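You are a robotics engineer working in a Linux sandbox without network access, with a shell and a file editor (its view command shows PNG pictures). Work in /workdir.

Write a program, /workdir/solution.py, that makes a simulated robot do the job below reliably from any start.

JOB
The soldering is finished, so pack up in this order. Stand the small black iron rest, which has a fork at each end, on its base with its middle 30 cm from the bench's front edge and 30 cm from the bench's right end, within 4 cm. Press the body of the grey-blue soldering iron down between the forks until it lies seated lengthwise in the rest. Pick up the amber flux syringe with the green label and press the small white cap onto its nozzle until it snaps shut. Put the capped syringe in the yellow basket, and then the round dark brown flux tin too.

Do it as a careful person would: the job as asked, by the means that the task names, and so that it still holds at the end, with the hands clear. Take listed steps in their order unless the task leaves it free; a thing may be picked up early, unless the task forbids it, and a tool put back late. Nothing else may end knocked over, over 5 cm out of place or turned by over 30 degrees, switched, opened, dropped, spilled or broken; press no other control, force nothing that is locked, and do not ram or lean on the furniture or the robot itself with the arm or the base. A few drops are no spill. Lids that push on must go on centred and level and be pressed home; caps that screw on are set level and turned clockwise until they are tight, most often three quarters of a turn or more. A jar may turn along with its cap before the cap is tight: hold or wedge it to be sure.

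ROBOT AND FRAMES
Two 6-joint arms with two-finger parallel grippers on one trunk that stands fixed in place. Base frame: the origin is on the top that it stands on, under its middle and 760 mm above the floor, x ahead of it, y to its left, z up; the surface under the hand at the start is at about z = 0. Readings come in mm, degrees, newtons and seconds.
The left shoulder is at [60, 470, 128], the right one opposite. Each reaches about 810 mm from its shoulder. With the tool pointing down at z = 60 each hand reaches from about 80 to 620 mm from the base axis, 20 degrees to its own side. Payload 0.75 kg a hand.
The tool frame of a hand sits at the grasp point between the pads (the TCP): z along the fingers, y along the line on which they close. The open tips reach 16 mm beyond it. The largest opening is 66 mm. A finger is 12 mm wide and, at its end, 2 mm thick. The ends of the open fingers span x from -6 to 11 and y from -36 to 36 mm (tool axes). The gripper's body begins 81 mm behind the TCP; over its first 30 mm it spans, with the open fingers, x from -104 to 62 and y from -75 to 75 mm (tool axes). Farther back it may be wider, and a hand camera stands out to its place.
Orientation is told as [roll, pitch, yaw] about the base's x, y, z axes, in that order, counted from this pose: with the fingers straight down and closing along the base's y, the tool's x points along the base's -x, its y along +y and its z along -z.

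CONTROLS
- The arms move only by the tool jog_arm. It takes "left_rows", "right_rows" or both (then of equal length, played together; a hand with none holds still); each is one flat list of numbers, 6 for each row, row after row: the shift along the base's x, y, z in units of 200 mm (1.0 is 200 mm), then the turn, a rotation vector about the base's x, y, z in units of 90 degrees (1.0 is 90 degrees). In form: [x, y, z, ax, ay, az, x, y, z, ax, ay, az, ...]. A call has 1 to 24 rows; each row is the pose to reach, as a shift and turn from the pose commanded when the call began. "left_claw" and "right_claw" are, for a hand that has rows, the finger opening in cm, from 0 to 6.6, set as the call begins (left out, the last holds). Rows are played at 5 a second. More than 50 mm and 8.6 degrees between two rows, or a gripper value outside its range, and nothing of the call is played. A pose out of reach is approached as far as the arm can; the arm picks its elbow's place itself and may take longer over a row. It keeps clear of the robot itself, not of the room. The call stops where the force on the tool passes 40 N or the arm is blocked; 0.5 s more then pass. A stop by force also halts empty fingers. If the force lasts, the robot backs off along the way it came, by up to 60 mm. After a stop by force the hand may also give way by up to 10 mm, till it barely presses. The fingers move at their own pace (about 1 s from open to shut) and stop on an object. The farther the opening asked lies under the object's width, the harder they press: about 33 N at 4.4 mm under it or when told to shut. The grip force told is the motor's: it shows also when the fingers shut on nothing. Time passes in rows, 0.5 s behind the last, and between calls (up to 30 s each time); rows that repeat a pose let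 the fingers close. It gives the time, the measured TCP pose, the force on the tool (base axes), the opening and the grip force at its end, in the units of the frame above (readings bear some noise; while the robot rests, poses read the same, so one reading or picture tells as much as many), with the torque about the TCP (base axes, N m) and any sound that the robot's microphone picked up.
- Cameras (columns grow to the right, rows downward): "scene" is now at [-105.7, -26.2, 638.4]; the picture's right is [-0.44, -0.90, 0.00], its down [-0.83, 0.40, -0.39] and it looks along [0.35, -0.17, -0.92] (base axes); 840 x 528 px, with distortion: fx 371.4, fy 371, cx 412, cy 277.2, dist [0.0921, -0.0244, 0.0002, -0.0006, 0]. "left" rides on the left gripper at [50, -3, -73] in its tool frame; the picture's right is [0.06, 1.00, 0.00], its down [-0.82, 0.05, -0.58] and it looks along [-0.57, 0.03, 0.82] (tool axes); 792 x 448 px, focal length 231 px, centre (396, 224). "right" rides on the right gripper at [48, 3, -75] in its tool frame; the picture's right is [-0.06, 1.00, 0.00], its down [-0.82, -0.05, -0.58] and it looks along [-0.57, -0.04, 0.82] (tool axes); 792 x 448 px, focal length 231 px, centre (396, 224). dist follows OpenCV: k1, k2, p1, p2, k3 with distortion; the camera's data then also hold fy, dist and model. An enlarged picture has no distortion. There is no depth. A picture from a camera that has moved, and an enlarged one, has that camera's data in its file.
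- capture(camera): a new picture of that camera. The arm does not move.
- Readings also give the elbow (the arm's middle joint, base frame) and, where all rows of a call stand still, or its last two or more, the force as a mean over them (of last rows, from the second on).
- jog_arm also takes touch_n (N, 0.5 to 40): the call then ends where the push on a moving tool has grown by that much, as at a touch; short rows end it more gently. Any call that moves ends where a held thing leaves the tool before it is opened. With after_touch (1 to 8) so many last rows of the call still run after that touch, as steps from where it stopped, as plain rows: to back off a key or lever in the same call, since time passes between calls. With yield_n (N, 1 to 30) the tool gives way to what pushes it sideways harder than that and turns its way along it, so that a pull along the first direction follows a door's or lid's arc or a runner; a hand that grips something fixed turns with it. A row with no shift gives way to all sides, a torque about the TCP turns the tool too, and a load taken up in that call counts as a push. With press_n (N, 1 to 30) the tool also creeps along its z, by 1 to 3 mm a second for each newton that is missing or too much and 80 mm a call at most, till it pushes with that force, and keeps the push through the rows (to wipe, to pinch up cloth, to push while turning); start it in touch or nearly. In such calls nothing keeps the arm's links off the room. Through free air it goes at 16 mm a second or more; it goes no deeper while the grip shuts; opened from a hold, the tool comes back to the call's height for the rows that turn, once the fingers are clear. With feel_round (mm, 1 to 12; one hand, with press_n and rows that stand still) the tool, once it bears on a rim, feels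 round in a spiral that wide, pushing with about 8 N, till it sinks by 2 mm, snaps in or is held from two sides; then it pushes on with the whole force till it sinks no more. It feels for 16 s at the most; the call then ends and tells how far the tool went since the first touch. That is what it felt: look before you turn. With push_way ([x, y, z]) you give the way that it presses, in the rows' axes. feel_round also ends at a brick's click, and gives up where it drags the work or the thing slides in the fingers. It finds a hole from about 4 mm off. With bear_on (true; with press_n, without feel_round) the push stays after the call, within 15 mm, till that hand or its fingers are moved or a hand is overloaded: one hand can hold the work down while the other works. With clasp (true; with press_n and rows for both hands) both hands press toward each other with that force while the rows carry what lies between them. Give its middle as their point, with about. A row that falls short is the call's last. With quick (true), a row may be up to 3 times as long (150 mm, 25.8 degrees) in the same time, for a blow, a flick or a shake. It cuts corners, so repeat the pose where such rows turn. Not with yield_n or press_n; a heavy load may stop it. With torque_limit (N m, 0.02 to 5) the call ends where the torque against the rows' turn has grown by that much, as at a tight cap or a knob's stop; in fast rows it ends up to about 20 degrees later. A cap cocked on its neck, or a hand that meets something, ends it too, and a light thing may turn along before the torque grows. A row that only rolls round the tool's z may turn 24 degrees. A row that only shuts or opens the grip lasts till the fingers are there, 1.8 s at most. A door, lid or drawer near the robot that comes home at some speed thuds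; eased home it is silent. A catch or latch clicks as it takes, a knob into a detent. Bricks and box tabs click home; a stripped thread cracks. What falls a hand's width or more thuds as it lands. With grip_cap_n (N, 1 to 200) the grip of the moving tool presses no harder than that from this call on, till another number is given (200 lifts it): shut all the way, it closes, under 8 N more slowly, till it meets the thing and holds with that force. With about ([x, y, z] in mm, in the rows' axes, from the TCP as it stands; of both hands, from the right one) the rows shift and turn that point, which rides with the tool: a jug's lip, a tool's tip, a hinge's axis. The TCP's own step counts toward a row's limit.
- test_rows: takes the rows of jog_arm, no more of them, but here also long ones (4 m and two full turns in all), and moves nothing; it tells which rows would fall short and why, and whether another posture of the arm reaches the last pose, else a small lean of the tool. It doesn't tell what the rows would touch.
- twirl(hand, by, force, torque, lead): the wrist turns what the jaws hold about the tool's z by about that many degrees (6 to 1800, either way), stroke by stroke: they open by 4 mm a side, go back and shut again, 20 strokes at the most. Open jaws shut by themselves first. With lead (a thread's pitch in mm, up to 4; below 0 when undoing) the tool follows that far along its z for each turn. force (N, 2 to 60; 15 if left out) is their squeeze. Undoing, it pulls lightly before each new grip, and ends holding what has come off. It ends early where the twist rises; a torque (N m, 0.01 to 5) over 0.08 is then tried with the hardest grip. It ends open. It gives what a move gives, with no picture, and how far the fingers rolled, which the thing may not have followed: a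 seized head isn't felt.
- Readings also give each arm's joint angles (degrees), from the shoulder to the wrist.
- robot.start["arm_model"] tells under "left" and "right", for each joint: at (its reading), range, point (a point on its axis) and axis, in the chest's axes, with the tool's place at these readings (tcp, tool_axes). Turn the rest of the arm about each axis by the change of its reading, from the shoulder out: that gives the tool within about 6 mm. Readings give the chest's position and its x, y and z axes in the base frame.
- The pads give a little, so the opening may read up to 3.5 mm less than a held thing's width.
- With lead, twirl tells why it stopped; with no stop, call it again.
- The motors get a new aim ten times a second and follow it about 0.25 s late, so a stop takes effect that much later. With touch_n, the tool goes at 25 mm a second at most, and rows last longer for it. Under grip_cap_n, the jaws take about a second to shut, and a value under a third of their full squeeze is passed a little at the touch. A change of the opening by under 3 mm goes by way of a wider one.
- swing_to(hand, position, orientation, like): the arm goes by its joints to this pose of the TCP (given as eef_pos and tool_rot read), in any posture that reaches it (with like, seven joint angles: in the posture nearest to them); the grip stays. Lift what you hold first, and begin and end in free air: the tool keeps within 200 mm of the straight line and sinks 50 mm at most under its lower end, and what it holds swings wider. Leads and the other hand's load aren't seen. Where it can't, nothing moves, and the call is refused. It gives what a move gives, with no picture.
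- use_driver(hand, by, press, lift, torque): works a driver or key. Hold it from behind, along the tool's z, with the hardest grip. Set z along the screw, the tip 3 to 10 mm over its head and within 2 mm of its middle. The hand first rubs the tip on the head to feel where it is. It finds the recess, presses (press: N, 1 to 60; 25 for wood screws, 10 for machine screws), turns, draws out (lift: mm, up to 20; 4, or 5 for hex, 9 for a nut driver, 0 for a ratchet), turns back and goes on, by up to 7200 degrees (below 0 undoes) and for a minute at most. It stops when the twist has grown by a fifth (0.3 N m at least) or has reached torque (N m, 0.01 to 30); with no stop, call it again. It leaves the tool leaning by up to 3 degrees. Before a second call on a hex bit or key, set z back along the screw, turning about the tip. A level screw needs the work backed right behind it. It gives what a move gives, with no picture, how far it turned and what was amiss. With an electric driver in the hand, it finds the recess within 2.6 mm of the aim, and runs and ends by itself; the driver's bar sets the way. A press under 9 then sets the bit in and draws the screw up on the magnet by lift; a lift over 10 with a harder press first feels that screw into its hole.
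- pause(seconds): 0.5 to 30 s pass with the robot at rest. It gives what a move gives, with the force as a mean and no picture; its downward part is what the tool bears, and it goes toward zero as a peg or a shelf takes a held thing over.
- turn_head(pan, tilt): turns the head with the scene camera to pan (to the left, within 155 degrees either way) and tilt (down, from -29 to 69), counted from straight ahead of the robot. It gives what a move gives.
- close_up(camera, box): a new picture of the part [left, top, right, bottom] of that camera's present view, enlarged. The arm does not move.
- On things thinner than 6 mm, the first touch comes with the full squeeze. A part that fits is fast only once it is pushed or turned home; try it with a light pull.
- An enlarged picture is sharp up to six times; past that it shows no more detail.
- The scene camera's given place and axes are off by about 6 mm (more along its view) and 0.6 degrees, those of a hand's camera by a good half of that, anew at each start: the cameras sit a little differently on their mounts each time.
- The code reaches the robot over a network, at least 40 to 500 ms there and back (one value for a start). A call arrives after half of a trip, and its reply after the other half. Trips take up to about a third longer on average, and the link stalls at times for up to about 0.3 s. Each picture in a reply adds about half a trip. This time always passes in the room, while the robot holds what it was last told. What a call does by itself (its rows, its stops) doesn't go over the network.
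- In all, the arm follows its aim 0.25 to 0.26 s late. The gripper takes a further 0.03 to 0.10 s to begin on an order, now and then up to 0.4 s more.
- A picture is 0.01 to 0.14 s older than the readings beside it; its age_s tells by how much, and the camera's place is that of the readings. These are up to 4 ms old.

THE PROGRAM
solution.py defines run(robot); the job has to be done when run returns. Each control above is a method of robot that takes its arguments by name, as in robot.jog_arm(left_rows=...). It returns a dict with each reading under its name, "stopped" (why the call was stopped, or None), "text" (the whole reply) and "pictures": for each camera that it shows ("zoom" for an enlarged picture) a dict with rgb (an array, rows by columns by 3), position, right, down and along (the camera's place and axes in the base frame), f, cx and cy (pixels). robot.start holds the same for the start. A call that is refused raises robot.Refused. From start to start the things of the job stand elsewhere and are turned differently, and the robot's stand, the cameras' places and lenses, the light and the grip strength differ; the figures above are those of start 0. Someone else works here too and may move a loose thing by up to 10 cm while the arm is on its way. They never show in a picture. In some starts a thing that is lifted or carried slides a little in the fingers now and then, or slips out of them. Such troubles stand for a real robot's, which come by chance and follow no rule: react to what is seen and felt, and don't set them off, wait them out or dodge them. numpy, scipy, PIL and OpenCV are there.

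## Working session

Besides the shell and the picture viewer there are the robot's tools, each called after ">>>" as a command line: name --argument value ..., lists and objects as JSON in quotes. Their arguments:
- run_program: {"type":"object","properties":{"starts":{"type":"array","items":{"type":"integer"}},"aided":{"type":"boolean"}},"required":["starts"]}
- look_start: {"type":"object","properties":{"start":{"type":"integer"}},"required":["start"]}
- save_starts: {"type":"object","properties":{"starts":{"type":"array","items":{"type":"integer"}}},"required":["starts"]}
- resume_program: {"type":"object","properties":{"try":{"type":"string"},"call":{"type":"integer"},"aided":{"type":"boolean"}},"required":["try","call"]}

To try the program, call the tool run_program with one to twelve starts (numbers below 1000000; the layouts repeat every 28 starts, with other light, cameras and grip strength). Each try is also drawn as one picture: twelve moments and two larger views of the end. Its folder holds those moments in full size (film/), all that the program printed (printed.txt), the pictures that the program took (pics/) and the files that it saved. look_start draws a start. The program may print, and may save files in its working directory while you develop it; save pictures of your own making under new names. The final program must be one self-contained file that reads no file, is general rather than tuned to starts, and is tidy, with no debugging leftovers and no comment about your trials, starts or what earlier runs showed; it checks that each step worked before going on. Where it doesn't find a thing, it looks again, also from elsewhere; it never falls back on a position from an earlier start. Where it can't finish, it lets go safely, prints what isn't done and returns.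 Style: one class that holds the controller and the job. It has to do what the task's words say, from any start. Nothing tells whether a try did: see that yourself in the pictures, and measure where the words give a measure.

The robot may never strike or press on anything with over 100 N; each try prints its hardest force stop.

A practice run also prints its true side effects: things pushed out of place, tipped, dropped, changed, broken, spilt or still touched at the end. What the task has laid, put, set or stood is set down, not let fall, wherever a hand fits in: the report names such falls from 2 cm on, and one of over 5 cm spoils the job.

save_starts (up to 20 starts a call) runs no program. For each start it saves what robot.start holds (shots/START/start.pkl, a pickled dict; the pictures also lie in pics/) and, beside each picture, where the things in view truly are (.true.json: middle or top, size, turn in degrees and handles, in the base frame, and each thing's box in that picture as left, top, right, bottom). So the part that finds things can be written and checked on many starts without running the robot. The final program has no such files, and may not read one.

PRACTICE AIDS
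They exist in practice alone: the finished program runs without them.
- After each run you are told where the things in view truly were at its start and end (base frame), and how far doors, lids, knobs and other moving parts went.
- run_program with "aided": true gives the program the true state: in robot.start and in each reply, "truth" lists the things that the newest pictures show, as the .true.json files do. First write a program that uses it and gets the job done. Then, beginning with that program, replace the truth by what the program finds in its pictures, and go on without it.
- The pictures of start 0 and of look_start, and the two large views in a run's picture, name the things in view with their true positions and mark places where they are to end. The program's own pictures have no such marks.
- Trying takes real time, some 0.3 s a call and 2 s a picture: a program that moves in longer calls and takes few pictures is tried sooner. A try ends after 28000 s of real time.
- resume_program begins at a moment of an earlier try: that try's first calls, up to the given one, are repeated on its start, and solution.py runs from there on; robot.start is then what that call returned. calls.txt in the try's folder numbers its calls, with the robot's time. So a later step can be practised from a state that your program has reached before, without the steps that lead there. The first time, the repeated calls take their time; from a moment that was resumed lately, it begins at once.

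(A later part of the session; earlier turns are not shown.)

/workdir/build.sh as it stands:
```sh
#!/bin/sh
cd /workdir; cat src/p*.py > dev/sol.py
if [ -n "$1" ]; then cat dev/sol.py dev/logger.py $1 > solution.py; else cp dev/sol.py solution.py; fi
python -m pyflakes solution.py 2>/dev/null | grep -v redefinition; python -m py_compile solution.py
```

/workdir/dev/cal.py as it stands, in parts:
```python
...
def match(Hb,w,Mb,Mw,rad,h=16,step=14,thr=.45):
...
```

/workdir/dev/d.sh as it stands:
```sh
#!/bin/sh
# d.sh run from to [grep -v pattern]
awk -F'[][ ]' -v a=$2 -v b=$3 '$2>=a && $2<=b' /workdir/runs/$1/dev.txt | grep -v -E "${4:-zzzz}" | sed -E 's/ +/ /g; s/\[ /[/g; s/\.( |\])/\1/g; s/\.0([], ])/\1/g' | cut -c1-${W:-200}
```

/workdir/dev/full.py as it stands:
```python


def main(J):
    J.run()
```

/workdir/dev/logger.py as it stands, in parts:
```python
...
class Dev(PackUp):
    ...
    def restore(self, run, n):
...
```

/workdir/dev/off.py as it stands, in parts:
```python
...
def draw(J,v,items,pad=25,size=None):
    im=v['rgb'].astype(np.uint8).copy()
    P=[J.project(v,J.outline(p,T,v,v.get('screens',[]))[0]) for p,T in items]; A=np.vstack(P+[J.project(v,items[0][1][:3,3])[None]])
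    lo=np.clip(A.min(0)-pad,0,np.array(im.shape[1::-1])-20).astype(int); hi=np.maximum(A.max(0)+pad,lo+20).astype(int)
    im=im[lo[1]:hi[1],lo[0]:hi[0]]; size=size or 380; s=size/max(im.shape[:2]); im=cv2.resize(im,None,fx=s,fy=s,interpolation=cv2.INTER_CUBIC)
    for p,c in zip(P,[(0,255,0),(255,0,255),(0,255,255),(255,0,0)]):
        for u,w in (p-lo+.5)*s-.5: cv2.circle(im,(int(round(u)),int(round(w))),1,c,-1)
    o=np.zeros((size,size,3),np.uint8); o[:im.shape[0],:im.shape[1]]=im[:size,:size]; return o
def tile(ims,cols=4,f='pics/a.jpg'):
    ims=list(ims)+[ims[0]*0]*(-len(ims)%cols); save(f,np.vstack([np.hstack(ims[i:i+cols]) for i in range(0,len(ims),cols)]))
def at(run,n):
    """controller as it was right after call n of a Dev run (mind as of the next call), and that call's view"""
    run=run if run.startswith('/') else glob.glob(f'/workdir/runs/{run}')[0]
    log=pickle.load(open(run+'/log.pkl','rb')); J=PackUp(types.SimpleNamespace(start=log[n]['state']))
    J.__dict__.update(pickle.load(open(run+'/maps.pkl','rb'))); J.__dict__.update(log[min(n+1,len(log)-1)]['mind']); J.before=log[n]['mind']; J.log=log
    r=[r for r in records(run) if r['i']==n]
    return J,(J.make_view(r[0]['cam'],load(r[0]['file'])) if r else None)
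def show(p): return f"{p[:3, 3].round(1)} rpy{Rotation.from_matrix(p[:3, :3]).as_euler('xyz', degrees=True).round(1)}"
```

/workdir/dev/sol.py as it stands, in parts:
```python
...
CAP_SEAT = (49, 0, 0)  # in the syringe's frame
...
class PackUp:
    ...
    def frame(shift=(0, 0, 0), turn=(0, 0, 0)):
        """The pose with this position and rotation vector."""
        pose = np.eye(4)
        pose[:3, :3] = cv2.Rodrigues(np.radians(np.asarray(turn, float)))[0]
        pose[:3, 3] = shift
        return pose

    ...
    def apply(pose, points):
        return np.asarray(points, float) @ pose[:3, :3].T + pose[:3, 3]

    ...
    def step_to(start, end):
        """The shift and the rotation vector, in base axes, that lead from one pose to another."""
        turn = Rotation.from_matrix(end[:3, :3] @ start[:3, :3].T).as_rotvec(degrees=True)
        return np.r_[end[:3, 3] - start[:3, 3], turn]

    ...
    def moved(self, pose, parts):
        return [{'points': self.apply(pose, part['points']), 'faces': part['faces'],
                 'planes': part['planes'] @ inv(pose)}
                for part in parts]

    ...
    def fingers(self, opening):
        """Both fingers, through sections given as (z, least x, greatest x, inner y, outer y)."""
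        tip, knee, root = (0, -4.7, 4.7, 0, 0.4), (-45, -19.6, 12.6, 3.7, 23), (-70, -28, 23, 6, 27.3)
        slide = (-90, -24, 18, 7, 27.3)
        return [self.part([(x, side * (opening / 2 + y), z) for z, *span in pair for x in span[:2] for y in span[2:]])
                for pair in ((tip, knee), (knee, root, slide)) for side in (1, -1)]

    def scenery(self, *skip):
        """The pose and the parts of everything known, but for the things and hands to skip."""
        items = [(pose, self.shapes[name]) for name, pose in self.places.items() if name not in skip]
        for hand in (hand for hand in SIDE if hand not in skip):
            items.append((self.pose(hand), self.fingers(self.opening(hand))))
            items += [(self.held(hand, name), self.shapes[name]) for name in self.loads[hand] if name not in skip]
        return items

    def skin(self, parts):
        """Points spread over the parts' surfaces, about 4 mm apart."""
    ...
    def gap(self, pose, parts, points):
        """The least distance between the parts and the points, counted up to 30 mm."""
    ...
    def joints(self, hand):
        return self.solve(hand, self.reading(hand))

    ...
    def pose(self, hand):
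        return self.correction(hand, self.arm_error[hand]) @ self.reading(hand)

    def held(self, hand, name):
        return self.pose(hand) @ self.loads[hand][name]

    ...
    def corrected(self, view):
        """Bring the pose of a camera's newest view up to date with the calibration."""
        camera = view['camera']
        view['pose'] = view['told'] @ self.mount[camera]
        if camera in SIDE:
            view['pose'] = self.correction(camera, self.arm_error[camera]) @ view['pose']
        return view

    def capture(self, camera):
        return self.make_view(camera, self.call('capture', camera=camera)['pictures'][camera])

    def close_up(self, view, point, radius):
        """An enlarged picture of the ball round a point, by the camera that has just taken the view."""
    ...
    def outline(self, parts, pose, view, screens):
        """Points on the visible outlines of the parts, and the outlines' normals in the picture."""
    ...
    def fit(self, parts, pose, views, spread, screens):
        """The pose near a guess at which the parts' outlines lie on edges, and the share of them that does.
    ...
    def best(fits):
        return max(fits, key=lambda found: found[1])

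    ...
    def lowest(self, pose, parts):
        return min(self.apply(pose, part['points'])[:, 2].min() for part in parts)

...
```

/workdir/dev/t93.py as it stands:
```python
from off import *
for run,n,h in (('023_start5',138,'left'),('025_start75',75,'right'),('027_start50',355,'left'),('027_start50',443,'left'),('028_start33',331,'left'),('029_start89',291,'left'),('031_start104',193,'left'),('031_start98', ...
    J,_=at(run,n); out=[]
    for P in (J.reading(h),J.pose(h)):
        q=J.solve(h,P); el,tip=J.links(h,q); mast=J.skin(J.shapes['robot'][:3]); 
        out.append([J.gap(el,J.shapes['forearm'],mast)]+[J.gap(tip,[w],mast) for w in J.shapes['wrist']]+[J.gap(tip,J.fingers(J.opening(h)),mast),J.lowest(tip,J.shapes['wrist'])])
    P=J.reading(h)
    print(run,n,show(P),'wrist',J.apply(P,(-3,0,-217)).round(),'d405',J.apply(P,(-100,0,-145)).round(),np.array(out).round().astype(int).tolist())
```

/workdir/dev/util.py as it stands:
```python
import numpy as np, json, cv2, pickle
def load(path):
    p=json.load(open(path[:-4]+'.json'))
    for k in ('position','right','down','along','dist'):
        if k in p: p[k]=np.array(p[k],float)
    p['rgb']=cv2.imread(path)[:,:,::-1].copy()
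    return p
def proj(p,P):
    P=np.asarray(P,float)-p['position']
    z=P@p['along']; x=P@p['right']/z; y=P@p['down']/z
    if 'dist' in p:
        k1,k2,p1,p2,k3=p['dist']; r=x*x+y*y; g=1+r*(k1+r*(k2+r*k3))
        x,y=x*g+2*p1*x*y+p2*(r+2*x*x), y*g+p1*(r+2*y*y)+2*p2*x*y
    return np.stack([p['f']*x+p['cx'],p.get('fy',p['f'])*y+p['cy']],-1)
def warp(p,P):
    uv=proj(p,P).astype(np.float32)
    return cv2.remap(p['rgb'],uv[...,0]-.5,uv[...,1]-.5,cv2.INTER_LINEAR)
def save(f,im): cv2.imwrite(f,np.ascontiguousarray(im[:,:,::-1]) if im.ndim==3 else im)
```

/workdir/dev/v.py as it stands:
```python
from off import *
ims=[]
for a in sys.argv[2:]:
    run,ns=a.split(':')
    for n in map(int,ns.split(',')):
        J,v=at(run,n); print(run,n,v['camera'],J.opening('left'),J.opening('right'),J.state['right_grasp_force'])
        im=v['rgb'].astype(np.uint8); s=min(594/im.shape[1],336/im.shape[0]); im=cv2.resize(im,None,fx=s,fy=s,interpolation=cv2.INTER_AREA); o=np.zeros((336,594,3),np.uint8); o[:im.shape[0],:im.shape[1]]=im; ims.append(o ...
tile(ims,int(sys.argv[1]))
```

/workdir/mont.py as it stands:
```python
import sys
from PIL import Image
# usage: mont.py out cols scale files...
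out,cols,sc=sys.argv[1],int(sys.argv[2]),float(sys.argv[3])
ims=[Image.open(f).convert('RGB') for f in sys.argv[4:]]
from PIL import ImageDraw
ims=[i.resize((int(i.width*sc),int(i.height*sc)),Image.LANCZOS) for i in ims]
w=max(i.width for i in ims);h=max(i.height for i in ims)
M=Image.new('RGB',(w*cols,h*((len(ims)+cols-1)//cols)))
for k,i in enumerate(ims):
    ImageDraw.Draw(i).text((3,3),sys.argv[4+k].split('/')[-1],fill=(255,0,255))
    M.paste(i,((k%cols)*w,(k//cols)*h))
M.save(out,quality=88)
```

```bash
cd /workdir && cat >> dev/off.py <<'E'
def ready(run,n):
    J,v=at(run,n)
    for k,r in J.rolls.items(): J.shapes[k]=J.moved(J.frame(turn=(r,0,0)),J.shapes[k])
    if J.capped: J.shapes['syringe']+=J.moved(J.frame(CAP_SEAT,(0,90,0)),J.shapes['cap'])
    if v and v['camera']!='scene': J.corrected(v)
    return J,v
E
cat > dev/t90.py <<'E'
from off import *
ims=[]
for n in (316,321):
    J,v=ready('036_start148',n); name='syringe'
    print([t for t in J.log[n]['truth'] if 'syringe' in t['name']], show(J.pose('left')@J.before['loads']['left'][name]), show(J.held('left',name)))
    ims.append(draw(J,v,[(J.shapes[name],J.pose('left')@J.before['loads']['left'][name])],pad=35,size=420)); ims.append(draw(J,v,[(J.shapes[name],J.held('left',name))],pad=35,size=420))
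for n in (323,334,336):
    J,v=ready('036_start148',n); ims.append(draw(J,v,[(J.shapes['basket'],J.places['basket'])],pad=5,size=420))
    print([(t['name'],t['centre'],t['tilt'],t['yaw']) for t in J.log[n]['truth'] if 'syringe' in t['name'] or 'tweez' in t['name']])
tile(ims,4)
E
python dev/t90.py
```

```text
[{'name': 'flux syringe', 'centre': [37.0, -194.0, 30.0], 'size': [18.0, 24.0, 86.0], 'yaw': -27.0, 'tilt': 93, 'foot_top_z': [15.0, 44.0]}, {'name': 'syringe cap', 'centre': [60.0, -150.0, 27.0], 'size': [13.0, 13.0, 12.0], 'yaw': -122.0, 'tilt': 93, 'foot_top_z': [21.0, 34.0]}] [  39.7 -195.1   28.8] rpy[ 0.1 -0.2 63. ] [  37.3 -194.5   29.4] rpy[-0.3  1.1 62.4]
[{'name': 'flux syringe', 'centre': [197.0, 105.0, 170.0], 'size': [18.0, 24.0, 86.0], 'yaw': 109.0, 'tilt': 44, 'foot_top_z': [129.0, 210.0]}, {'name': 'syringe cap', 'centre': [163.0, 100.0, 205.0], 'size': [13.0, 13.0, 12.0], 'yaw': -151.0, 'tilt': 44, 'foot_top_z': [195.0, 215.0]}] [197.3 102.9 170.4] rpy[  15.5  -47.6 -173. ] [202.9 104.9 167. ] rpy[ 24.2 -66.6 176.5]
[('flux syringe', [197.0, 105.0, 170.0], 44, 109.0), ('syringe cap', [163.0, 101.0, 205.0], 44, -151.0), ('long tweezers', [294.0, 146.0, 98.0], 1, -92.0)]
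[('flux syringe', [267.0, 105.0, 32.0], 66, 76.0), ('long tweezers', [294.0, 146.0, 98.0], 1, -92.0), ('syringe cap', [117.0, 158.0, 8.0], 134, 14.0)]
[('flux syringe', [267.0, 105.0, 32.0], 66, 76.0), ('long tweezers', [294.0, 146.0, 98.0], 1, -92.0)]
```

View /workdir/pics/a.jpg

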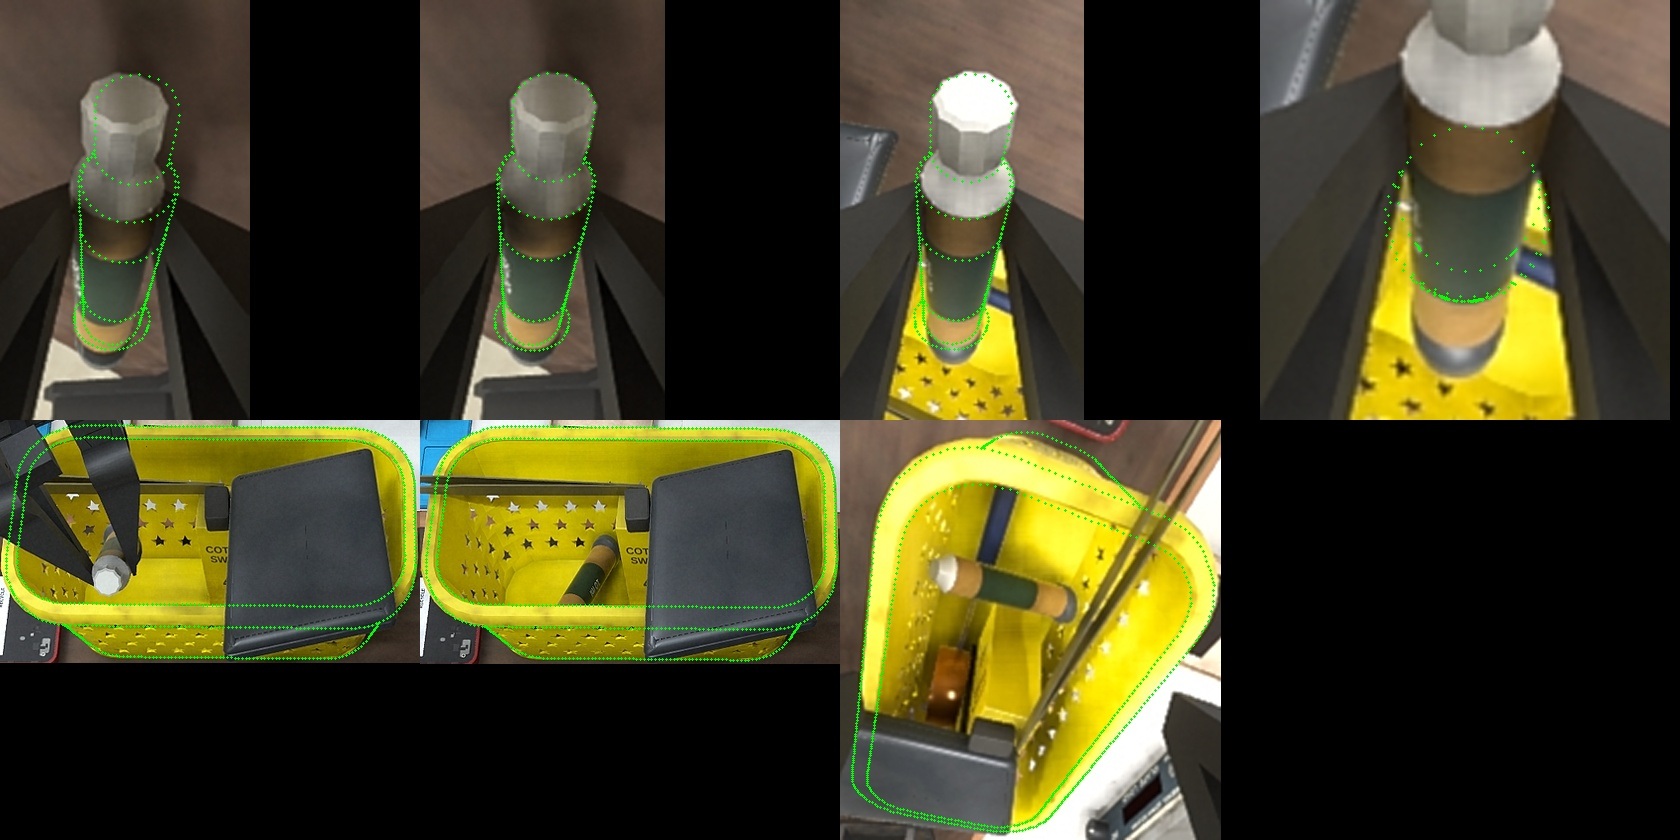

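```bash
cd /workdir && cat > dev/t94.py <<'E'
from off import *
J,v=ready('036_start145',131)
for n in range(131,140):
    l=J.log[n]; K,_=at('036_start145',n)
    print(n,l['name'],len(l['kw'].get('right_rows',[]))//6,show(K.pose('right')),K.joints('right').round(),l['state']['right_wrist_force'], show(K.pose('right')@J.loads['right']['rest']))
K,_=at('036_start145',137); K.loads=J.loads
P=K.pose('right')
for nm,parts in (('fingers',K.fingers(8)),('wrist',K.shapes['wrist']),('rest',K.moved(K.loads['right']['rest'],K.shapes['rest']))):
    print(nm,K.lowest(P,parts),{k:round(K.gap(P,parts,K.apply(p,K.skin(K.shapes[k])))) for k,p in K.places.items()})
print({k:show(p) for k,p in K.places.items()})
print(J.log[137]['state']['text'][:900])
E
python dev/t94.py; python dev/v.py 3 036_start145:131,132,139
```

```text
131 capture 0 [ 222.3 -372.6   27.5] rpy[-179.8   -0.4  179.3] [ 30. -18. 147.  -1.  53.  35.] [2.4, -1.1, -11.9] [ 224.  -326.    21.9] rpy[-0.2 -0.1 89.2]
132 capture 0 [ 222.3 -372.6   27.5] rpy[-179.8   -0.4  179.3] [ 30. -18. 147.  -1.  53.  35.] [2.4, -1.1, -11.9] [ 224.  -326.    21.9] rpy[-0.2 -0.1 89.2]
133 jog_arm 7 [ 221.3 -371.3   59.5] rpy[-178.7   -4.   179.4] [ 30. -20. 141.  -0.  64.  34.] [-0.7, 1.4, -12.4] [ 222.5 -324.8   53. ] rpy[ 3.3  1.  89.4]
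134 jog_arm 18 [ 207.5 -314.    61.4] rpy[ 164.2    3.2 -101.3] [ 34. -12. 135.  13.  67. -48.] [-7.6, -6.5, -4.7] [ 162.3 -304.2   68.9] rpy[ -4.  -16.1 169.5]
135 jog_arm 23 [ 114.1 -274.2   59.8] rpy[-175.7    3.2   19.9] [  69.  -23.  143.    5.   59. -130.] [0.5, 28.5, 8.9] [ 128.2 -318.    51.1] rpy[ -3.8   3.9 -70.4]
136 jog_arm 7 [ 103.5 -269.8   61. ] rpy[-175.8   -1.3   40.9] [  75.  -24.  144.    2.   58. -144.] [4.0, 34.4, 9.2] [ 132.9 -305.2   52.2] rpy[  0.6   3.9 -49.1]
137 jog_arm 6 [ 104.2 -266.    57. ] rpy[-175.6   -2.4   41. ] [  76.  -24.  145.    2.   56. -143.] [0.2, 11.3, -8.9] [ 133.8 -301.3   48. ] rpy[  1.8   4.1 -49. ]
138 jog_arm 7 [  86.5 -238.1   30.2] rpy[179.8   0.1  41.5] [  84.  -12.  140.   -1.   52. -134.] [0.2, -10.5, -1.3] [ 116.5 -273.8   25. ] rpy[ -0.8  -0.5 -48.6]
139 capture 0 [  87.2 -238.3   30. ] rpy[-179.9    0.1   41.4] [  84.  -12.  140.   -1.   52. -134.] [0.2, -10.5, -1.3] [ 117.  -274.    24.5] rpy[ -0.7  -0.2 -48.7]
fingers 56.4563587520489 {'robot': 30, 'basket': 30, 'iron': 30, 'syringe': 30, 'tin': 30, 'cap': 30}
wrist 141.80553124176862 {'robot': 30, 'basket': 30, 'iron': 30, 'syringe': 30, 'tin': 30, 'cap': 30}
rest 43.439536653457 {'robot': 30, 'basket': 30, 'iron': 30, 'syringe': 30, 'tin': 30, 'cap': 30}
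{'robot': '[0. 0. 0.] rpy[0. 0. 0.]', 'basket': '[173.3  20.1   0. ] rpy[ 0.   0.  89.3]', 'iron': '[-115.8 -360.9    8.5] rpy[ 0.   0.  13.8]', 'syringe': '[  20.5 -265.     9. ] rpy[ 0.   0.  98.7]', 'tin': '[ -93.5 -103.7    5. ] rpy[  0.   0. 180.]', 'cap': '[ 119.9 -199.3    6. ] rpy[  0.   0. 180.]'}
time: 238.2
left_eef_pos: [238.5, 355.5, 195.0]
left_tool_rot: [4.1, -1.6, -33.0]
left_wrist_force: [1.5, 0.4, 0.8]
left_torque: [0.0, -0.01, 0.0]
left_width: 66.0
left_grasp_force: 0.0
left_joint angles: [36.6, -28.7, 0.0, 123.6, -4.2, 83.9, 4.0]
left_elbow: [-14.0, 524.8, 420.1]
right_eef_pos: [106.1, -270.9, 74.1]
right_tool_rot: [-3.5, 2.1, -142.1]
right_wrist_force: [0.2, 11.3, -8.9]
right_torque: [0.54, -0.18, -0.15]
right_width: 14.1
right_grasp_force: 32.5
right_joint angles: [75.6, -23.9, 0.0, 144.6, 1.8, 55.5, -143.4]
right_elbow: [42.9, -535.1, 426.1]
right joints allow a turn about the tool's z of: [320.0, -30.0]
chest position: [0.1, -0.1, 128.0]
chest axes: [[1.0, 0.0, 0.0], [0.0, 1.0, 0.0], [0.0, 0.0, 1.0]]
head pan, tilt: [0.0, 68.7]
stops so far: 1, the hardest at 45 N
stopped in row 2 (right hand): the force on the tool passed its limit at 45 N (the readings are from af
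036_start145 131 right 66.0 7.5 32.7
036_start145 132 scene 66.0 7.5 32.7
036_start145 139 right 66.0 7.8 33.1
```

View /workdir/pics/a.jpg

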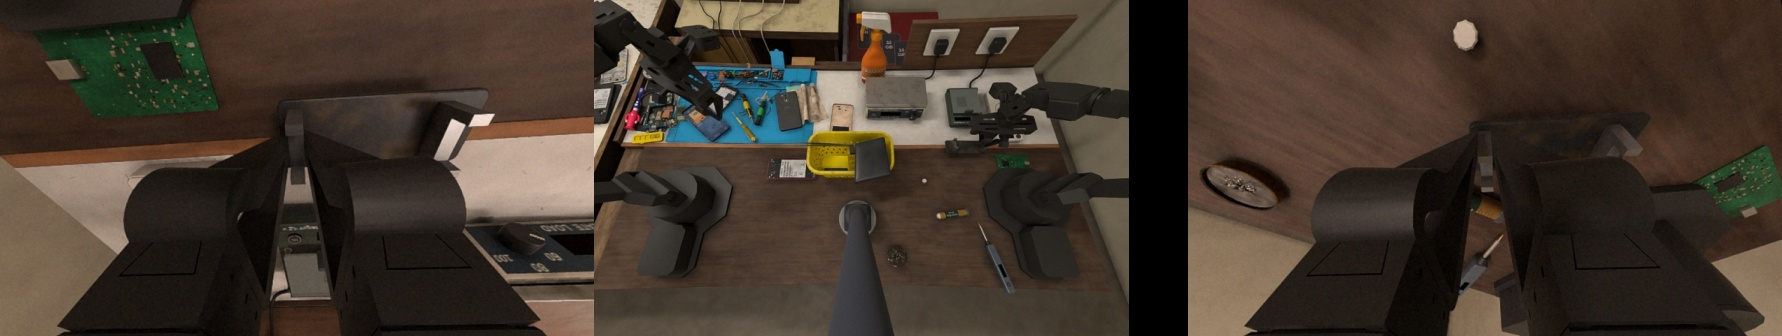

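```bash
cd /workdir && cat > dev/t94.py <<'E'
from off import *
J,v=ready('036_start145',131)
for n in range(132,140):
    l=J.log[n]; s=l['state']
    print(n,s['time'],s['right_width'],s['right_grasp_force'],s['right_torque'],s['right_joint angles'],J.log[n+1]['mind']['lead']['right'],s.get('heard'))
print(J.log[137]['state']['text'][-400:])
for n in (131,139): print([(t['name'],t['centre'],t['tilt'],t['yaw']) for t in J.log[n]['truth'] if 'rest' in t['name']])
E
python dev/t94.py; ls runs/036_start145/film; sed -n 133,139p runs/036_start145/calls.txt
cat > dev/e23.py <<'E'


def main(J):
    J.restore('036_start145', 136)
    v = J.capture('scene')
    J.close_up(v, (100, -320, 100), 200)
    J.capture('right')
    J.capture('left')
E
./build.sh dev/e23.py
```

```text
132 215.9 7.5 32.7 [0.11, -0.36, 0.02] [30.5, -18.2, 0.0, 146.7, -1.0, 52.7, 34.8] [  0.53   1.53   5.22  -0.99 -10.91   1.04] None
133 224.6 7.5 33.4 [0.07, -0.44, 0.06] [30.1, -20.0, 0.0, 140.9, -0.1, 63.8, 33.7] [ -3.9   -8.51   5.51 -13.3   -3.42  82.26] None
134 229.1 7.5 32.9 [0.09, -0.51, -0.04] [33.9, -11.8, 0.0, 134.8, 13.4, 67.5, -48.5] [-35.38  11.82  -8.85   8.58   8.37  81.39] None
135 234.7 17.1 33.2 [-0.69, 0.78, -1.21] [69.4, -22.8, 0.0, 143.0, 5.0, 59.4, -130.0] [-4.68  1.47  0.93 -0.83  1.8  11.93] None
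136 237.0 19.5 33.0 [-0.57, 0.55, -1.0] [75.0, -24.3, 0.0, 144.0, 2.3, 57.6, -144.0] [-0.46 -0.66 -0.31  0.27  1.89 -0.69] None
137 238.2 14.1 32.5 [0.54, -0.18, -0.15] [75.6, -23.9, 0.0, 144.6, 1.8, 55.5, -143.4] [ -8.21 -12.39   4.65   2.88   3.1   -9.31] None
138 240.6 7.8 33.1 [-0.06, 0.08, 0.02] [83.8, -11.5, 0.0, 139.9, -1.1, 52.4, -134.1] [ 0.1   0.94 -0.65 -0.22 -0.26  0.05] None
139 240.6 7.8 33.1 [-0.06, 0.08, 0.02] [83.8, -11.5, 0.0, 139.9, -1.1, 52.4, -134.1] [ 5.54 -6.53  4.52 -6.1  -3.41  8.45] None
5.1, 426.1]
right joints allow a turn about the tool's z of: [320.0, -30.0]
chest position: [0.1, -0.1, 128.0]
chest axes: [[1.0, 0.0, 0.0], [0.0, 1.0, 0.0], [0.0, 0.0, 1.0]]
head pan, tilt: [0.0, 68.7]
stops so far: 1, the hardest at 45 N
stopped in row 2 (right hand): the force on the tool passed its limit at 45 N (the readings are from after the stop); the commanded pose is now the measured one
00_0s.png
01_235s.png
02_423s.png
03_669s.png
04_764s.png
05_971s.png
06_1101s.png
07_1190s.png
08_1369s.png
09_1417s.png
10_1432s.png
11_1444s.png
133 224.6 s jog_arm
134 229.1 s jog_arm
135 234.7 s jog_arm
136 237.0 s jog_arm
137 238.2 s jog_arm
138 240.6 s jog_arm
139 241.0 s captureTraceback (most recent call last):
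  File "/workdir/dev/t94.py", line 7, in <module>
    for n in (131,139): print([(t['name'],t['centre'],t['tilt'],t['yaw']) for t in J.log[n]['truth'] if 'rest' in t['name']])
                                          ~^^^^^^^^^^
KeyError: 'centre'
```

>>> resume_program --try "036_start145" --call 136 --aided true

```text
start 145: the program ran to its end; ended at 240 s after 4 calls; force stops 0; side effects: iron rest is still touched; picture: runs/037_start145/film.png
truly, at the start (base frame, mm): soldering iron rest middle [230.0, -236.0, 14.0], turned 88.0 degrees; repair bench top [194.0, 17.0, 0.0], turned -90.0 degrees; cordless soldering iron middle [-85.0, -354.0, 9.0], turned 14.0 degrees; iron rest top [230.0, -230.0, 18.0], turned 88.0 degrees; flux syringe middle [21.0, -266.0, 9.0], turned -81.0 degrees; yellow basket middle [175.0, 20.0, 47.0], turned -90.0 degrees; burnt flux tin middle [-93.0, -105.0, 5.0], turned 144.0 degrees; blue rear housing middle [326.0, 490.0, 10.0], turned 48.0 degrees; black and silver mid-frame middle [400.0, 469.0, 5.0], turned -26.0 degrees; charger lid middle [386.0, -349.0, 33.0], turned to -0.0 degrees (shut 0.0, open 105.0); yellow tester screwdriver middle [308.0, 371.0, 9.0], turned 40.0 degrees; charger power button middle [327.0, -382.0, 25.0], slid to -0.0 (shut 0.0, open 2.0); yellow precision screwdriver middle [371.0, 365.0, 10.0], turned -156.0 degrees; black SIM tray middle [361.0, 380.0, 3.0], turned 118.0 degrees; olive circuit board middle [354.0, 575.0, 4.0], turned 18.0 degrees; screen hot plate plug middle [540.0, -260.0, 110.0], turned -90.0 degrees
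truly, at the end (base frame, mm): soldering iron rest middle [93.0, -318.0, 66.0], turned -93.0 degrees; cordless soldering iron middle [-85.0, -354.0, 9.0], turned 14.0 degrees; iron rest top [93.0, -324.0, 70.0], turned -93.0 degrees; flux syringe middle [21.0, -266.0, 9.0], turned -81.0 degrees; yellow basket middle [175.0, 20.0, 47.0], turned -90.0 degrees; burnt flux tin middle [-93.0, -105.0, 5.0], turned 144.0 degrees; syringe cap middle [120.0, -200.0, 6.0], turned -90.0 degrees; yellow tester screwdriver middle [308.0, 371.0, 9.0], turned 40.0 degrees; green precision screwdriver middle [375.0, 321.0, 10.0], turned -6.0 degrees; charging board middle [180.0, -470.0, 3.0], turned -90.0 degrees; black SIM tray middle [361.0, 380.0, 3.0], turned 118.0 degrees; yellow precision screwdriver middle [371.0, 365.0, 10.0], turned -156.0 degrees; thin grey flex strip middle [370.0, 300.0, 3.0], turned -16.0 degrees; black wallet middle [146.0, -33.0, 104.0], turned -84.0 degrees; blue rear housing middle [326.0, 490.0, 10.0], turned 48.0 degrees; amber tape roll middle [153.0, -32.0, 30.0], turned -88.0 degrees
truly, parts that move: charger lid turns from 0 (shut) to 105 (open) degrees: -0 at the start, -0 to -0 on the way, -0 at the end; charger power button slides from 0 (shut) to 2 (open) mm: -0 at the start, -0 to -0 on the way, -0 at the end; hot plate dial turns from -50 (shut) to 50 (open) degrees: -50 at the start, -50 to -50 on the way, -50 at the end; power bank button slides from 0 (shut) to 2 (open) mm: -0 at the start, -0 to -0 on the way, -0 at the end; hot plate power button slides from 0 (shut) to 2 (open) mm: -0 at the start, -0 to -0 on the way, -0 at the end
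```

```bash
cd /workdir && ls runs/037_start145/pics; python mont.py pics/a.jpg 2 1 runs/037_start145/pics/*zoom.png runs/037_start145/pics/*3*_right.png 2>&1 | tail -1
```

```text
168_scene.json
168_scene.png
169_zoom.json
169_zoom.png
170_right.json
170_right.png
171_left.json
171_left.png
FileNotFoundError: [Errno 2] No such file or directory: 'runs/037_start145/pics/*3*_right.png'
```

View /workdir/pics/a.jpg

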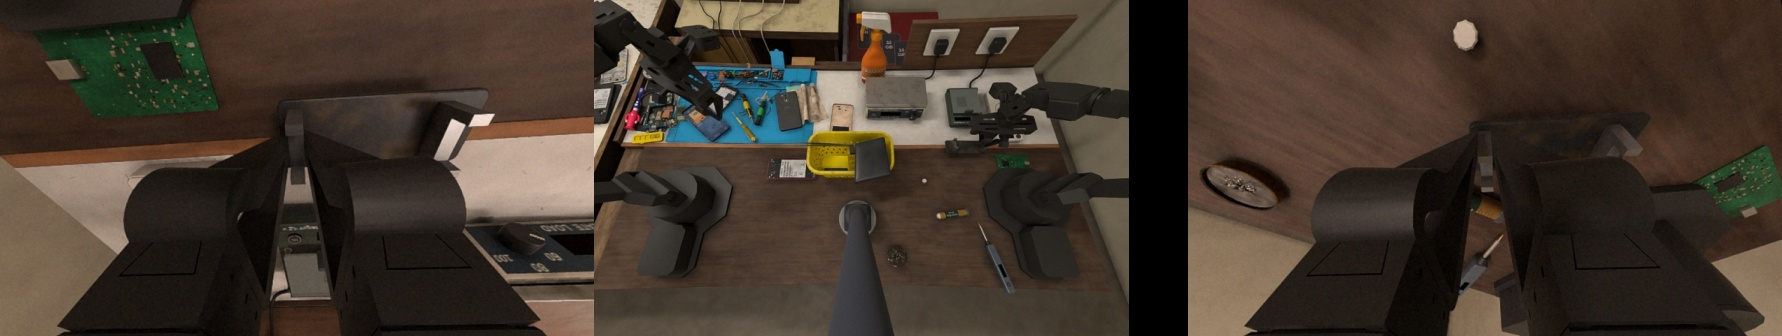

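```bash
cd /workdir && python mont.py pics/a.jpg 2 1 runs/037_start145/pics/169_zoom.png runs/037_start145/pics/170_right.png 2>&1 | tail -1
```

```text
(no output)
```

View /workdir/pics/a.jpg

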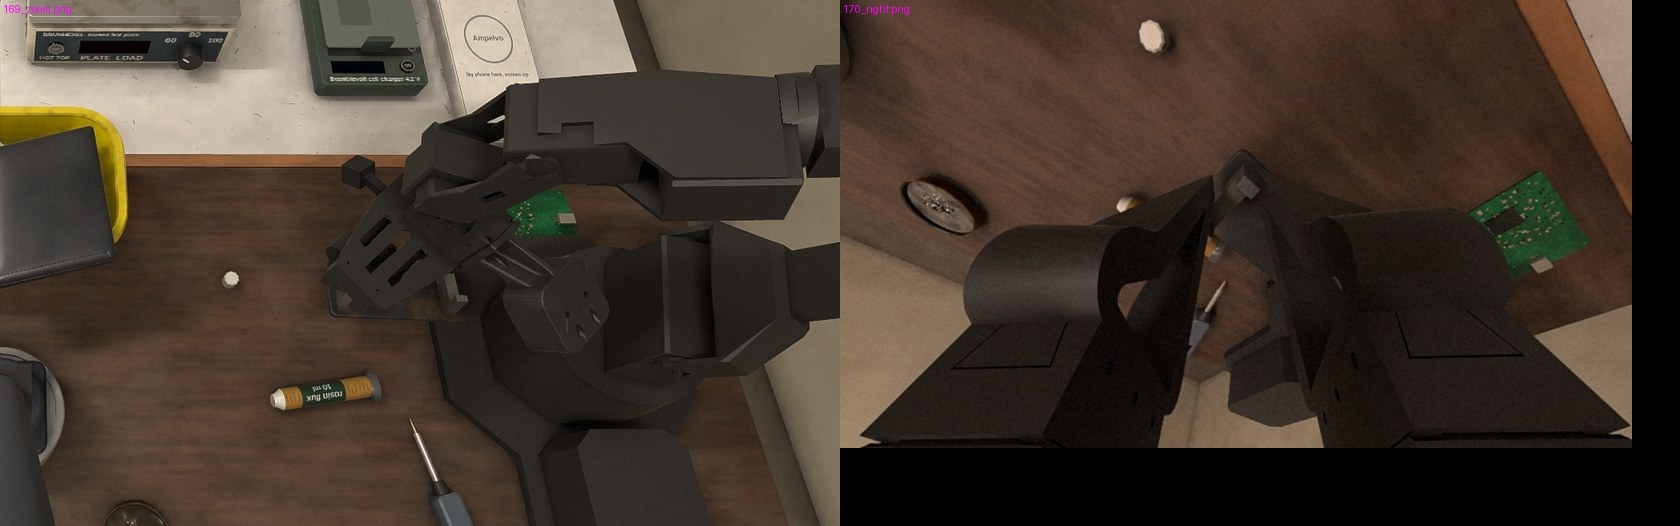

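```bash
cd /workdir; grep -n "base = " -A2 old/src_i/p1.py; sed -i "s/^for run,n,h in .*/for run,n,h in (('036_start145',308,'left'),('036_start145',389,'left'),('036_start145',392,'left'),('036_start145',418,'right')):/" dev/t93.py; python dev/t93.py; W=170 dev/d.sh 036_start145 240 470 'fit|slide|claw|register' | cut -c1-150; cat dev/t88.py
```

```text
78:        base = [self.disc((0, 102), (20, 102)), self.disc((20, 70), (85, 70)), self.disc((85, 42), (150, 42)),
79-                self.box((-198, -60), (-50, 50), (0, 70))]
80-        guarded = [self.disc((0, 115), (90, 115)), self.disc((90, 70), (150, 70)), self.box((-210, 0), (-70, 70), (0, 103))]
036_start145 308 [ -13.4 -181.6   17.7] rpy[176.6  29.5  65.1] wrist [ 19. -82. 208.] d405 [ -28. -192.  193.] [[-1, 30, 24, 30, 21, 30, 64], [10, 30, 26, 30, 28, 30, 70]]
036_start145 389 [ -28.4 -157.     0.8] rpy[176.6  29.4  53. ] wrist [ 24. -66. 191.] d405 [ -45. -165.  176.] [[-1, 26, 11, 30, 12, 30, 47], [11, 23, 12, 30, 13, 30, 54]]
036_start145 392 [ -28.2 -156.2   -1.2] rpy[176.7  29.3  53.1] wrist [ 24. -66. 189.] d405 [ -45. -164.  174.] [[-1, 25, 10, 30, 11, 30, 45], [11, 22, 11, 30, 12, 29, 52]]
036_start145 418 [-106.8 -168.4   89.8] rpy[ 179.7    1.  -152.9] wrist [-107. -170.  307.] d405 [ -20. -125.  237.] [[30, 30, 30, 30, 30, 30, 177], [30, 30, 30, 30, 30, 30, 176]]
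[253 t479] travel right [20.6 -264.6 48.5] rpy[-180 0 -81.1] q [101 -18 142 0 56 2] left [-2.1 -0.3 0.4 0.4 0.9 0.2]
[263 t503] DROP syringe 25 [-15 -196.8 33.3] rpy[-0.1 -0.7 67.2]
[265 t507] TROUBLE the load of the right hand has slipped
[268 t516] travel right [230 -360 178.2] rpy[-180 0 -147] q [33 -29 124 0 85 -0] left [0.1 0.4 0 0.2 -0 -0.2]
[283 t541] travel right [-15.4 -196.9 70.5] rpy[180 0 66.9] q [106 -8 127 -0 61 -141] left [-0.4 1.7 2 2 -0.1 0.3]
[287 t555] travel right [119.9 -199.3 47.5] rpy[180 0 180] q [77 -6 130 -0 56 77] left [1.8 1.4 1 1.8 -0.9 -0.4]
[300 t588] travel right [-110 -345 24.5] rpy[-180 0 105] q [144 -15 145 -0 50 -141] left [0.5 -0.5 1.2 -0.1 0 -0 ]
[304 t602] travel left [-7.4 -176.9 48.6] rpy[180 30.1 67.1] q [93 45 56 13 51 -26] left [-0.6 -1.1 1.5 -0.1 0.1 0 ]
[308 t608] jog_arm TEXT ["left hand out of reach, approached as far as the arm can: row 2 (row 2: the arm would meet the robot's body; short by 7 mm a
[308 t608] TROUBLE the left hand is held up
[313 t625] travel left [230 360 178.2] rpy[180 0 147] q [33 -29 124 -0 85 -0] left [2.2 -1.5 0 -0.5 -0.5 -0.1]
[318 t645] travel right [-86.2 -295.7 25.5] rpy[180 0.1 165.1] q [130 -12 142 -0 50 144] left [-1.5 1.5 0.3 0.3 0.1 0.3]
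[327 t666] travel right [230 -360 178.2] rpy[-180 0 -147] q [33 -29 124 0 85 -0] left [2.7 -1.9 -0.9 0.2 -1.4 0.7]
[344 t692] travel right [-16 -197.2 70.5] rpy[-180 0 67.1] q [106 -8 127 -0 61 -141] left [-0.8 0.5 1.7 1.9 0.5 -0.1]
[347 t697] travel right [-15.9 -197.2 47.3] rpy[-180 0 67.1] q [106 -5 129 0 56 -141] left [1.7 0.6 -0.6 0 -0.5 0 ]
[356 t717] travel right [-34.8 -169.3 29.1] rpy[179.9 -3.2 52.1] q [110 1 126 -4 51 -120] left [-0.7 0.5 0.3 0 0.2 -0.4]
[366 t744] travel right [230 -360 178.2] rpy[-180 0 -147] q [33 -29 124 0 85 -0] left [2 -0.4 -0.4 1.2 -0.9 -0.4]
[368 t751] travel right [-85 -296.3 47.2] rpy[179.8 0.3 165.1] q [130 -16 140 -0 56 145] left [-3.9 1.3 -0.5 1.3 1.7 -0 ]
[381 t784] travel right [-110 -345 25.3] rpy[-180 0 105] q [144 -16 145 0 50 -141] left [0.9 -0.2 0.7 -0.3 -0.1 0.1]
[385 t806] travel left [-23.2 -152.1 48.6] rpy[-179.9 30.6 55.2] q [92 42 63 21 51 -42] left [-2.3 -1 1.9 -0.4 0.1 -0.4]
[389 t813] jog_arm TEXT ["left hand out of reach, approached as far as the arm can: row 6 (row 6: the arm would meet the robot's body; short by 3 mm a
[390 t814] jog_arm TEXT ["left hand out of reach, approached as far as the arm can: row 2 (row 2: the arm would meet the robot's body; short by 3 mm a
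[391 t816] jog_arm TEXT ["left hand out of reach, approached as far as the arm can: row 3 (row 3: the arm would meet the robot's body; short by 4 mm a
[392 t818] jog_arm TEXT ["left hand out of reach, approached as far as the arm can: row 3 (row 3: the arm would meet the robot's body; short by 3 mm a
[400 t861] travel left [-111.8 -170.4 87.4] rpy[-179.1 -59.7 -150.6] q [91 47 62 65 54 88] left [0.2 -0.7 -1.5 0.1 -0.3 -0.1]
[409 t889] travel right [-111.1 -170.7 116.1] rpy[-180 0 -149.6] q [119 0 108 0 72 89] left [1.8 0.3 1.4 1.7 -0.2 -0.1]
[418 t904] jog_arm TEXT ["right hand out of reach, approached as far as the arm can: row 4, 6 (row 4: the arm would meet the robot's body; short by 0 
[424 t921] travel right [230 -360 178.2] rpy[-180 0 -147] q [33 -29 124 0 85 -0] left [-1.3 1.1 -0 0.4 -0.1 -0.3]
[424 t921] deepest syringe 307 -30 [150.1 76.3 65.3] rpy[180 -10 180] [169 75.8 49.8]
[425 t947] DROP capped 24 [-109.2 -168.4 63.4] rpy[-87.8 -89.7 -64.6]
[427 t951] TROUBLE the load of the left hand has slipped
[432 t967] travel left [230 360 178.2] rpy[180 0 147] q [33 -29 124 -0 85 -0] left [0.5 -0.8 0.7 -1.1 -1.2 -0.6]
[445 t986] travel right [-113.9 -171.3 125 ] rpy[180 60 29.8] q [92 16 107 50 94 -132] left [-1.2 -1.6 0.3 0.9 -0.7 0.2]
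[452 t1007] travel right [-106.5 -173.8 88 ] rpy[-168 -45 -59.4] q [125 33 78 -10 114 -1] left [0 0.4 1 -0.3 -0.2 0.3]
[461 t1021] TROUBLE the right hand has no clear way
[465 t1068] travel right [-85.9 -168 28.3] rpy[-167.1 44.4 -21 ] q [98 -4 150 96 30 -143] left [-0.8 1.1 0.5 0.1 0.3 0.2]
from off import *
rng=np.random.default_rng(int(sys.argv[1]))
runs=sorted(glob.glob('/workdir/runs/029_*')+glob.glob('/workdir/runs/031_*'))[int(sys.argv[1])::2]
tot={}
for run in runs:
    J,_=at(run,38)
    base=dict(J.places)
    if not all(n in base for n in WIDTH): continue
    for name in WIDTH:
        k=0
        while k<6:
            J.places=dict(base)
            if name!='rest':
                J.places['rest']=J.frame(J.apply(J.corner,REST_GOAL),(0,0,J.heading(base['rest'])))
            if name not in('rest','iron'): J.places['iron']=J.places['rest']@J.frame(IRON_SEAT)
            if name=='tin': J.places.pop('syringe'); J.places.pop('cap')
            a=rng.uniform(0,6.28); d=rng.uniform(50,100)
            p=J.stepped(base[name],np.array([d*np.cos(a),d*np.sin(a),0,0,0,rng.uniform(-20,20)]))
            ob=J.obstacles(name,*SIDE); ob=ob[ob[:,2]>5.5]
            if J.gap(p,J.shapes[name],ob)<8 or J.apply(inv(J.corner),p[:3,3])[0]<25 or J.apply(inv(J.corner),p[:3,3])[0]>470 or J.gap(J.places['basket'],J.shapes['basket'],p[None,:3,3]+(0,0,10))<0 or norm(p[:2,3])<50: continue
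            k+=1
            J.places[name]=p
            hand='left' if name=='syringe' else 'right'
            grips=J.syringe_grips() if name=='syringe' else J.grips('cap',[0]) if name=='cap' else J.grips(name)
            r='direct' if J.choose_grip(hand,name,grips,0.4) is not None else 'spare' if J.spare_grip(name) else 'tight' if J.choose_grip(hand,name,grips) is not None else 'NONE'
            tot.setdefault(name,[]).append(r)
            if r in('NONE','tight'): print(run[-8:],name,r,show(p),'basket',J.places['basket'][:2,3].round(),flush=True)
for n,l in tot.items(): print(n,{x:l.count(x) for x in set(l)})
```

```bash
cd /workdir && cat > dev/t95.py <<'E'
from off import *
import re as RE
for f in sorted(glob.glob('runs/02[7-9]_start*/dev.txt')+glob.glob('runs/03[1-6]_start*/dev.txt')):
    for l in open(f):
        m=RE.match(r'\[(\d+) t\d+\] +fit load (iron|syringe|rest|tin)(\S*) q \((\d\d+), ([\d.]+), ([\d.]+),.*moved \[(.*?)\]',l)
        if not m: continue
        run,n,name=f.split('/')[1],int(m[1]),m[2]; mv=np.array(m[7].split(),float)
        if float(m[6])-float(m[5])<0.07 and norm(mv[3:])<9: continue
        try:
            J,v=ready(run,n); h=v['camera']; J.loads=J.before['loads']
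            pose,screens=J.pose(h),J.scenery(name); parts=J.moved(J.loads[h][name],J.shapes[name])
            fits=[J.fit(parts,pose@J.frame((x,0,z),(0,t,0)),[v],(3,1.5,2,2,4,2),screens) for x,z,t in product((0,-7,7),(0,4),(0,-15,15))]
            c=lambda p:len(J.outline(parts,p,v,screens)[0]); b=J.best(fits); c0=c(pose)
            print(run[:3],run[9:],n,name,h[0],f'q0 {fits[0][1]:.2f} ({c(fits[0][0])/c0:.2f}) turn {norm(J.step_to(pose,fits[0][0])[3:]):.0f} | best {b[1]:.2f} ({c(b[0])/c0:.2f}) turn {norm(J.step_to(pose,b[0])[3:]):.0f} | log {norm(mv[:3]):.0f} {norm(mv[3:]):.0f}',RE.sub(' +',' ',l.strip().split('err')[1]) if 'err' in l else '')
        except Exception as e: print(run,n,name,repr(e)[:50])
E
./build.sh dev/full.py; python dev/t95.py > /tmp/t95.txt; wc -l /tmp/t95.txt; sort -k4,5 /tmp/t95.txt | cut -c1-125
```

```text
25 /tmp/t95.txt
028 47 71 iron r q0 0.62 (0.99) turn 6 | best 0.82 (1.16) turn 24 | log 2 24  [ 0.2 0.5 -2.5] tilt 25
029 90 69 iron r q0 0.79 (1.03) turn 12 | best 0.81 (1.02) turn 12 | log 4 2 
029 90 71 iron r q0 0.79 (0.97) turn 10 | best 0.81 (0.97) turn 11 | log 8 11 
031 103 71 iron r q0 0.53 (0.98) turn 6 | best 0.79 (1.16) turn 21 | log 1 22 
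033 102 29 iron r q0 0.42 (0.92) turn 5 | best 0.53 (1.17) turn 8 | log 6 6 
033 102 32 iron r q0 0.46 (1.11) turn 4 | best 0.79 (1.03) turn 13 | log 11 13 
034 118 70 iron r q0 0.76 (0.98) turn 14 | best 0.76 (0.99) turn 14 | log 4 3 
034 118 72 iron r q0 0.78 (1.02) turn 10 | best 0.79 (1.02) turn 10 | log 3 10 
036 145 139 rest r q0 0.42 (0.99) turn 2 | best 0.74 (0.79) turn 13 | log 13 8  [2.1 1.7 8. ] tilt 13
027 50 440 syringe l q0 0.76 (0.99) turn 7 | best 0.77 (1.00) turn 7 | log 6 7  [ 1.8 0. -0. ] tilt 83
028 39 616 syringe l q0 0.54 (0.99) turn 3 | best 0.62 (1.00) turn 2 | log 2 3  [-2.5 -1.3 -2.1] tilt 1
028 47 491 syringe l q0 0.59 (1.00) turn 2 | best 0.66 (1.00) turn 4 | log 2 2  [ 1.1 -0.6 -1.2] tilt 90
029 93 113 syringe l q0 0.58 (0.98) turn 1 | best 0.69 (0.97) turn 3 | log 7 4 
036 138 212 syringe l q0 0.65 (1.23) turn 2 | best 0.70 (1.22) turn 3 | log 8 3  [ 0.7 -4. -2.2] tilt 90
036 138 251 syringe l q0 0.48 (1.00) turn 4 | best 0.61 (1.01) turn 3 | log 12 3  [ 0.3 -0.8 2.4] tilt 40
036 148 321 syringe l q0 0.60 (1.00) turn 2 | best 0.61 (1.00) turn 2 | log 7 20  [ 5.9 -0.1 -3. ] tilt 44
036 151 188 syringe l q0 0.60 (1.02) turn 1 | best 0.68 (0.98) turn 3 | log 1 1  [ 0.1 -0.9 -0. ] tilt 1
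031 105 265 syringe r q0 0.60 (1.02) turn 2 | best 0.67 (1.02) turn 3 | log 1 1 
028 33 484 tin l q0 0.67 (0.88) turn 6 | best 0.67 (0.88) turn 6 | log 7 14  [0.4 0.2 1.4] tilt 90
028 36 708 tin l q0 0.55 (1.01) turn 2 | best 0.68 (0.64) turn 16 | log 14 18  [-5. 16.2 3.6] tilt 91
028 50 485 tin l q0 0.72 (1.02) turn 1 | best 0.77 (0.88) turn 14 | log 4 3  [0.7 0.6 4.1] tilt 90
032 105 197 tin l q0 0.64 (0.83) turn 3 | best 0.76 (0.84) turn 15 | log 9 15 
034 111 192 tin l q0 0.74 (0.89) turn 2 | best 0.74 (0.89) turn 2 | log 2 2 
034 117 549 tin l q0 0.69 (0.88) turn 2 | best 0.81 (0.86) turn 3 | log 4 15 
035 123 65 tin l q0 0.64 (0.90) turn 4 | best 0.72 (0.95) turn 16 | log 5 3 
```

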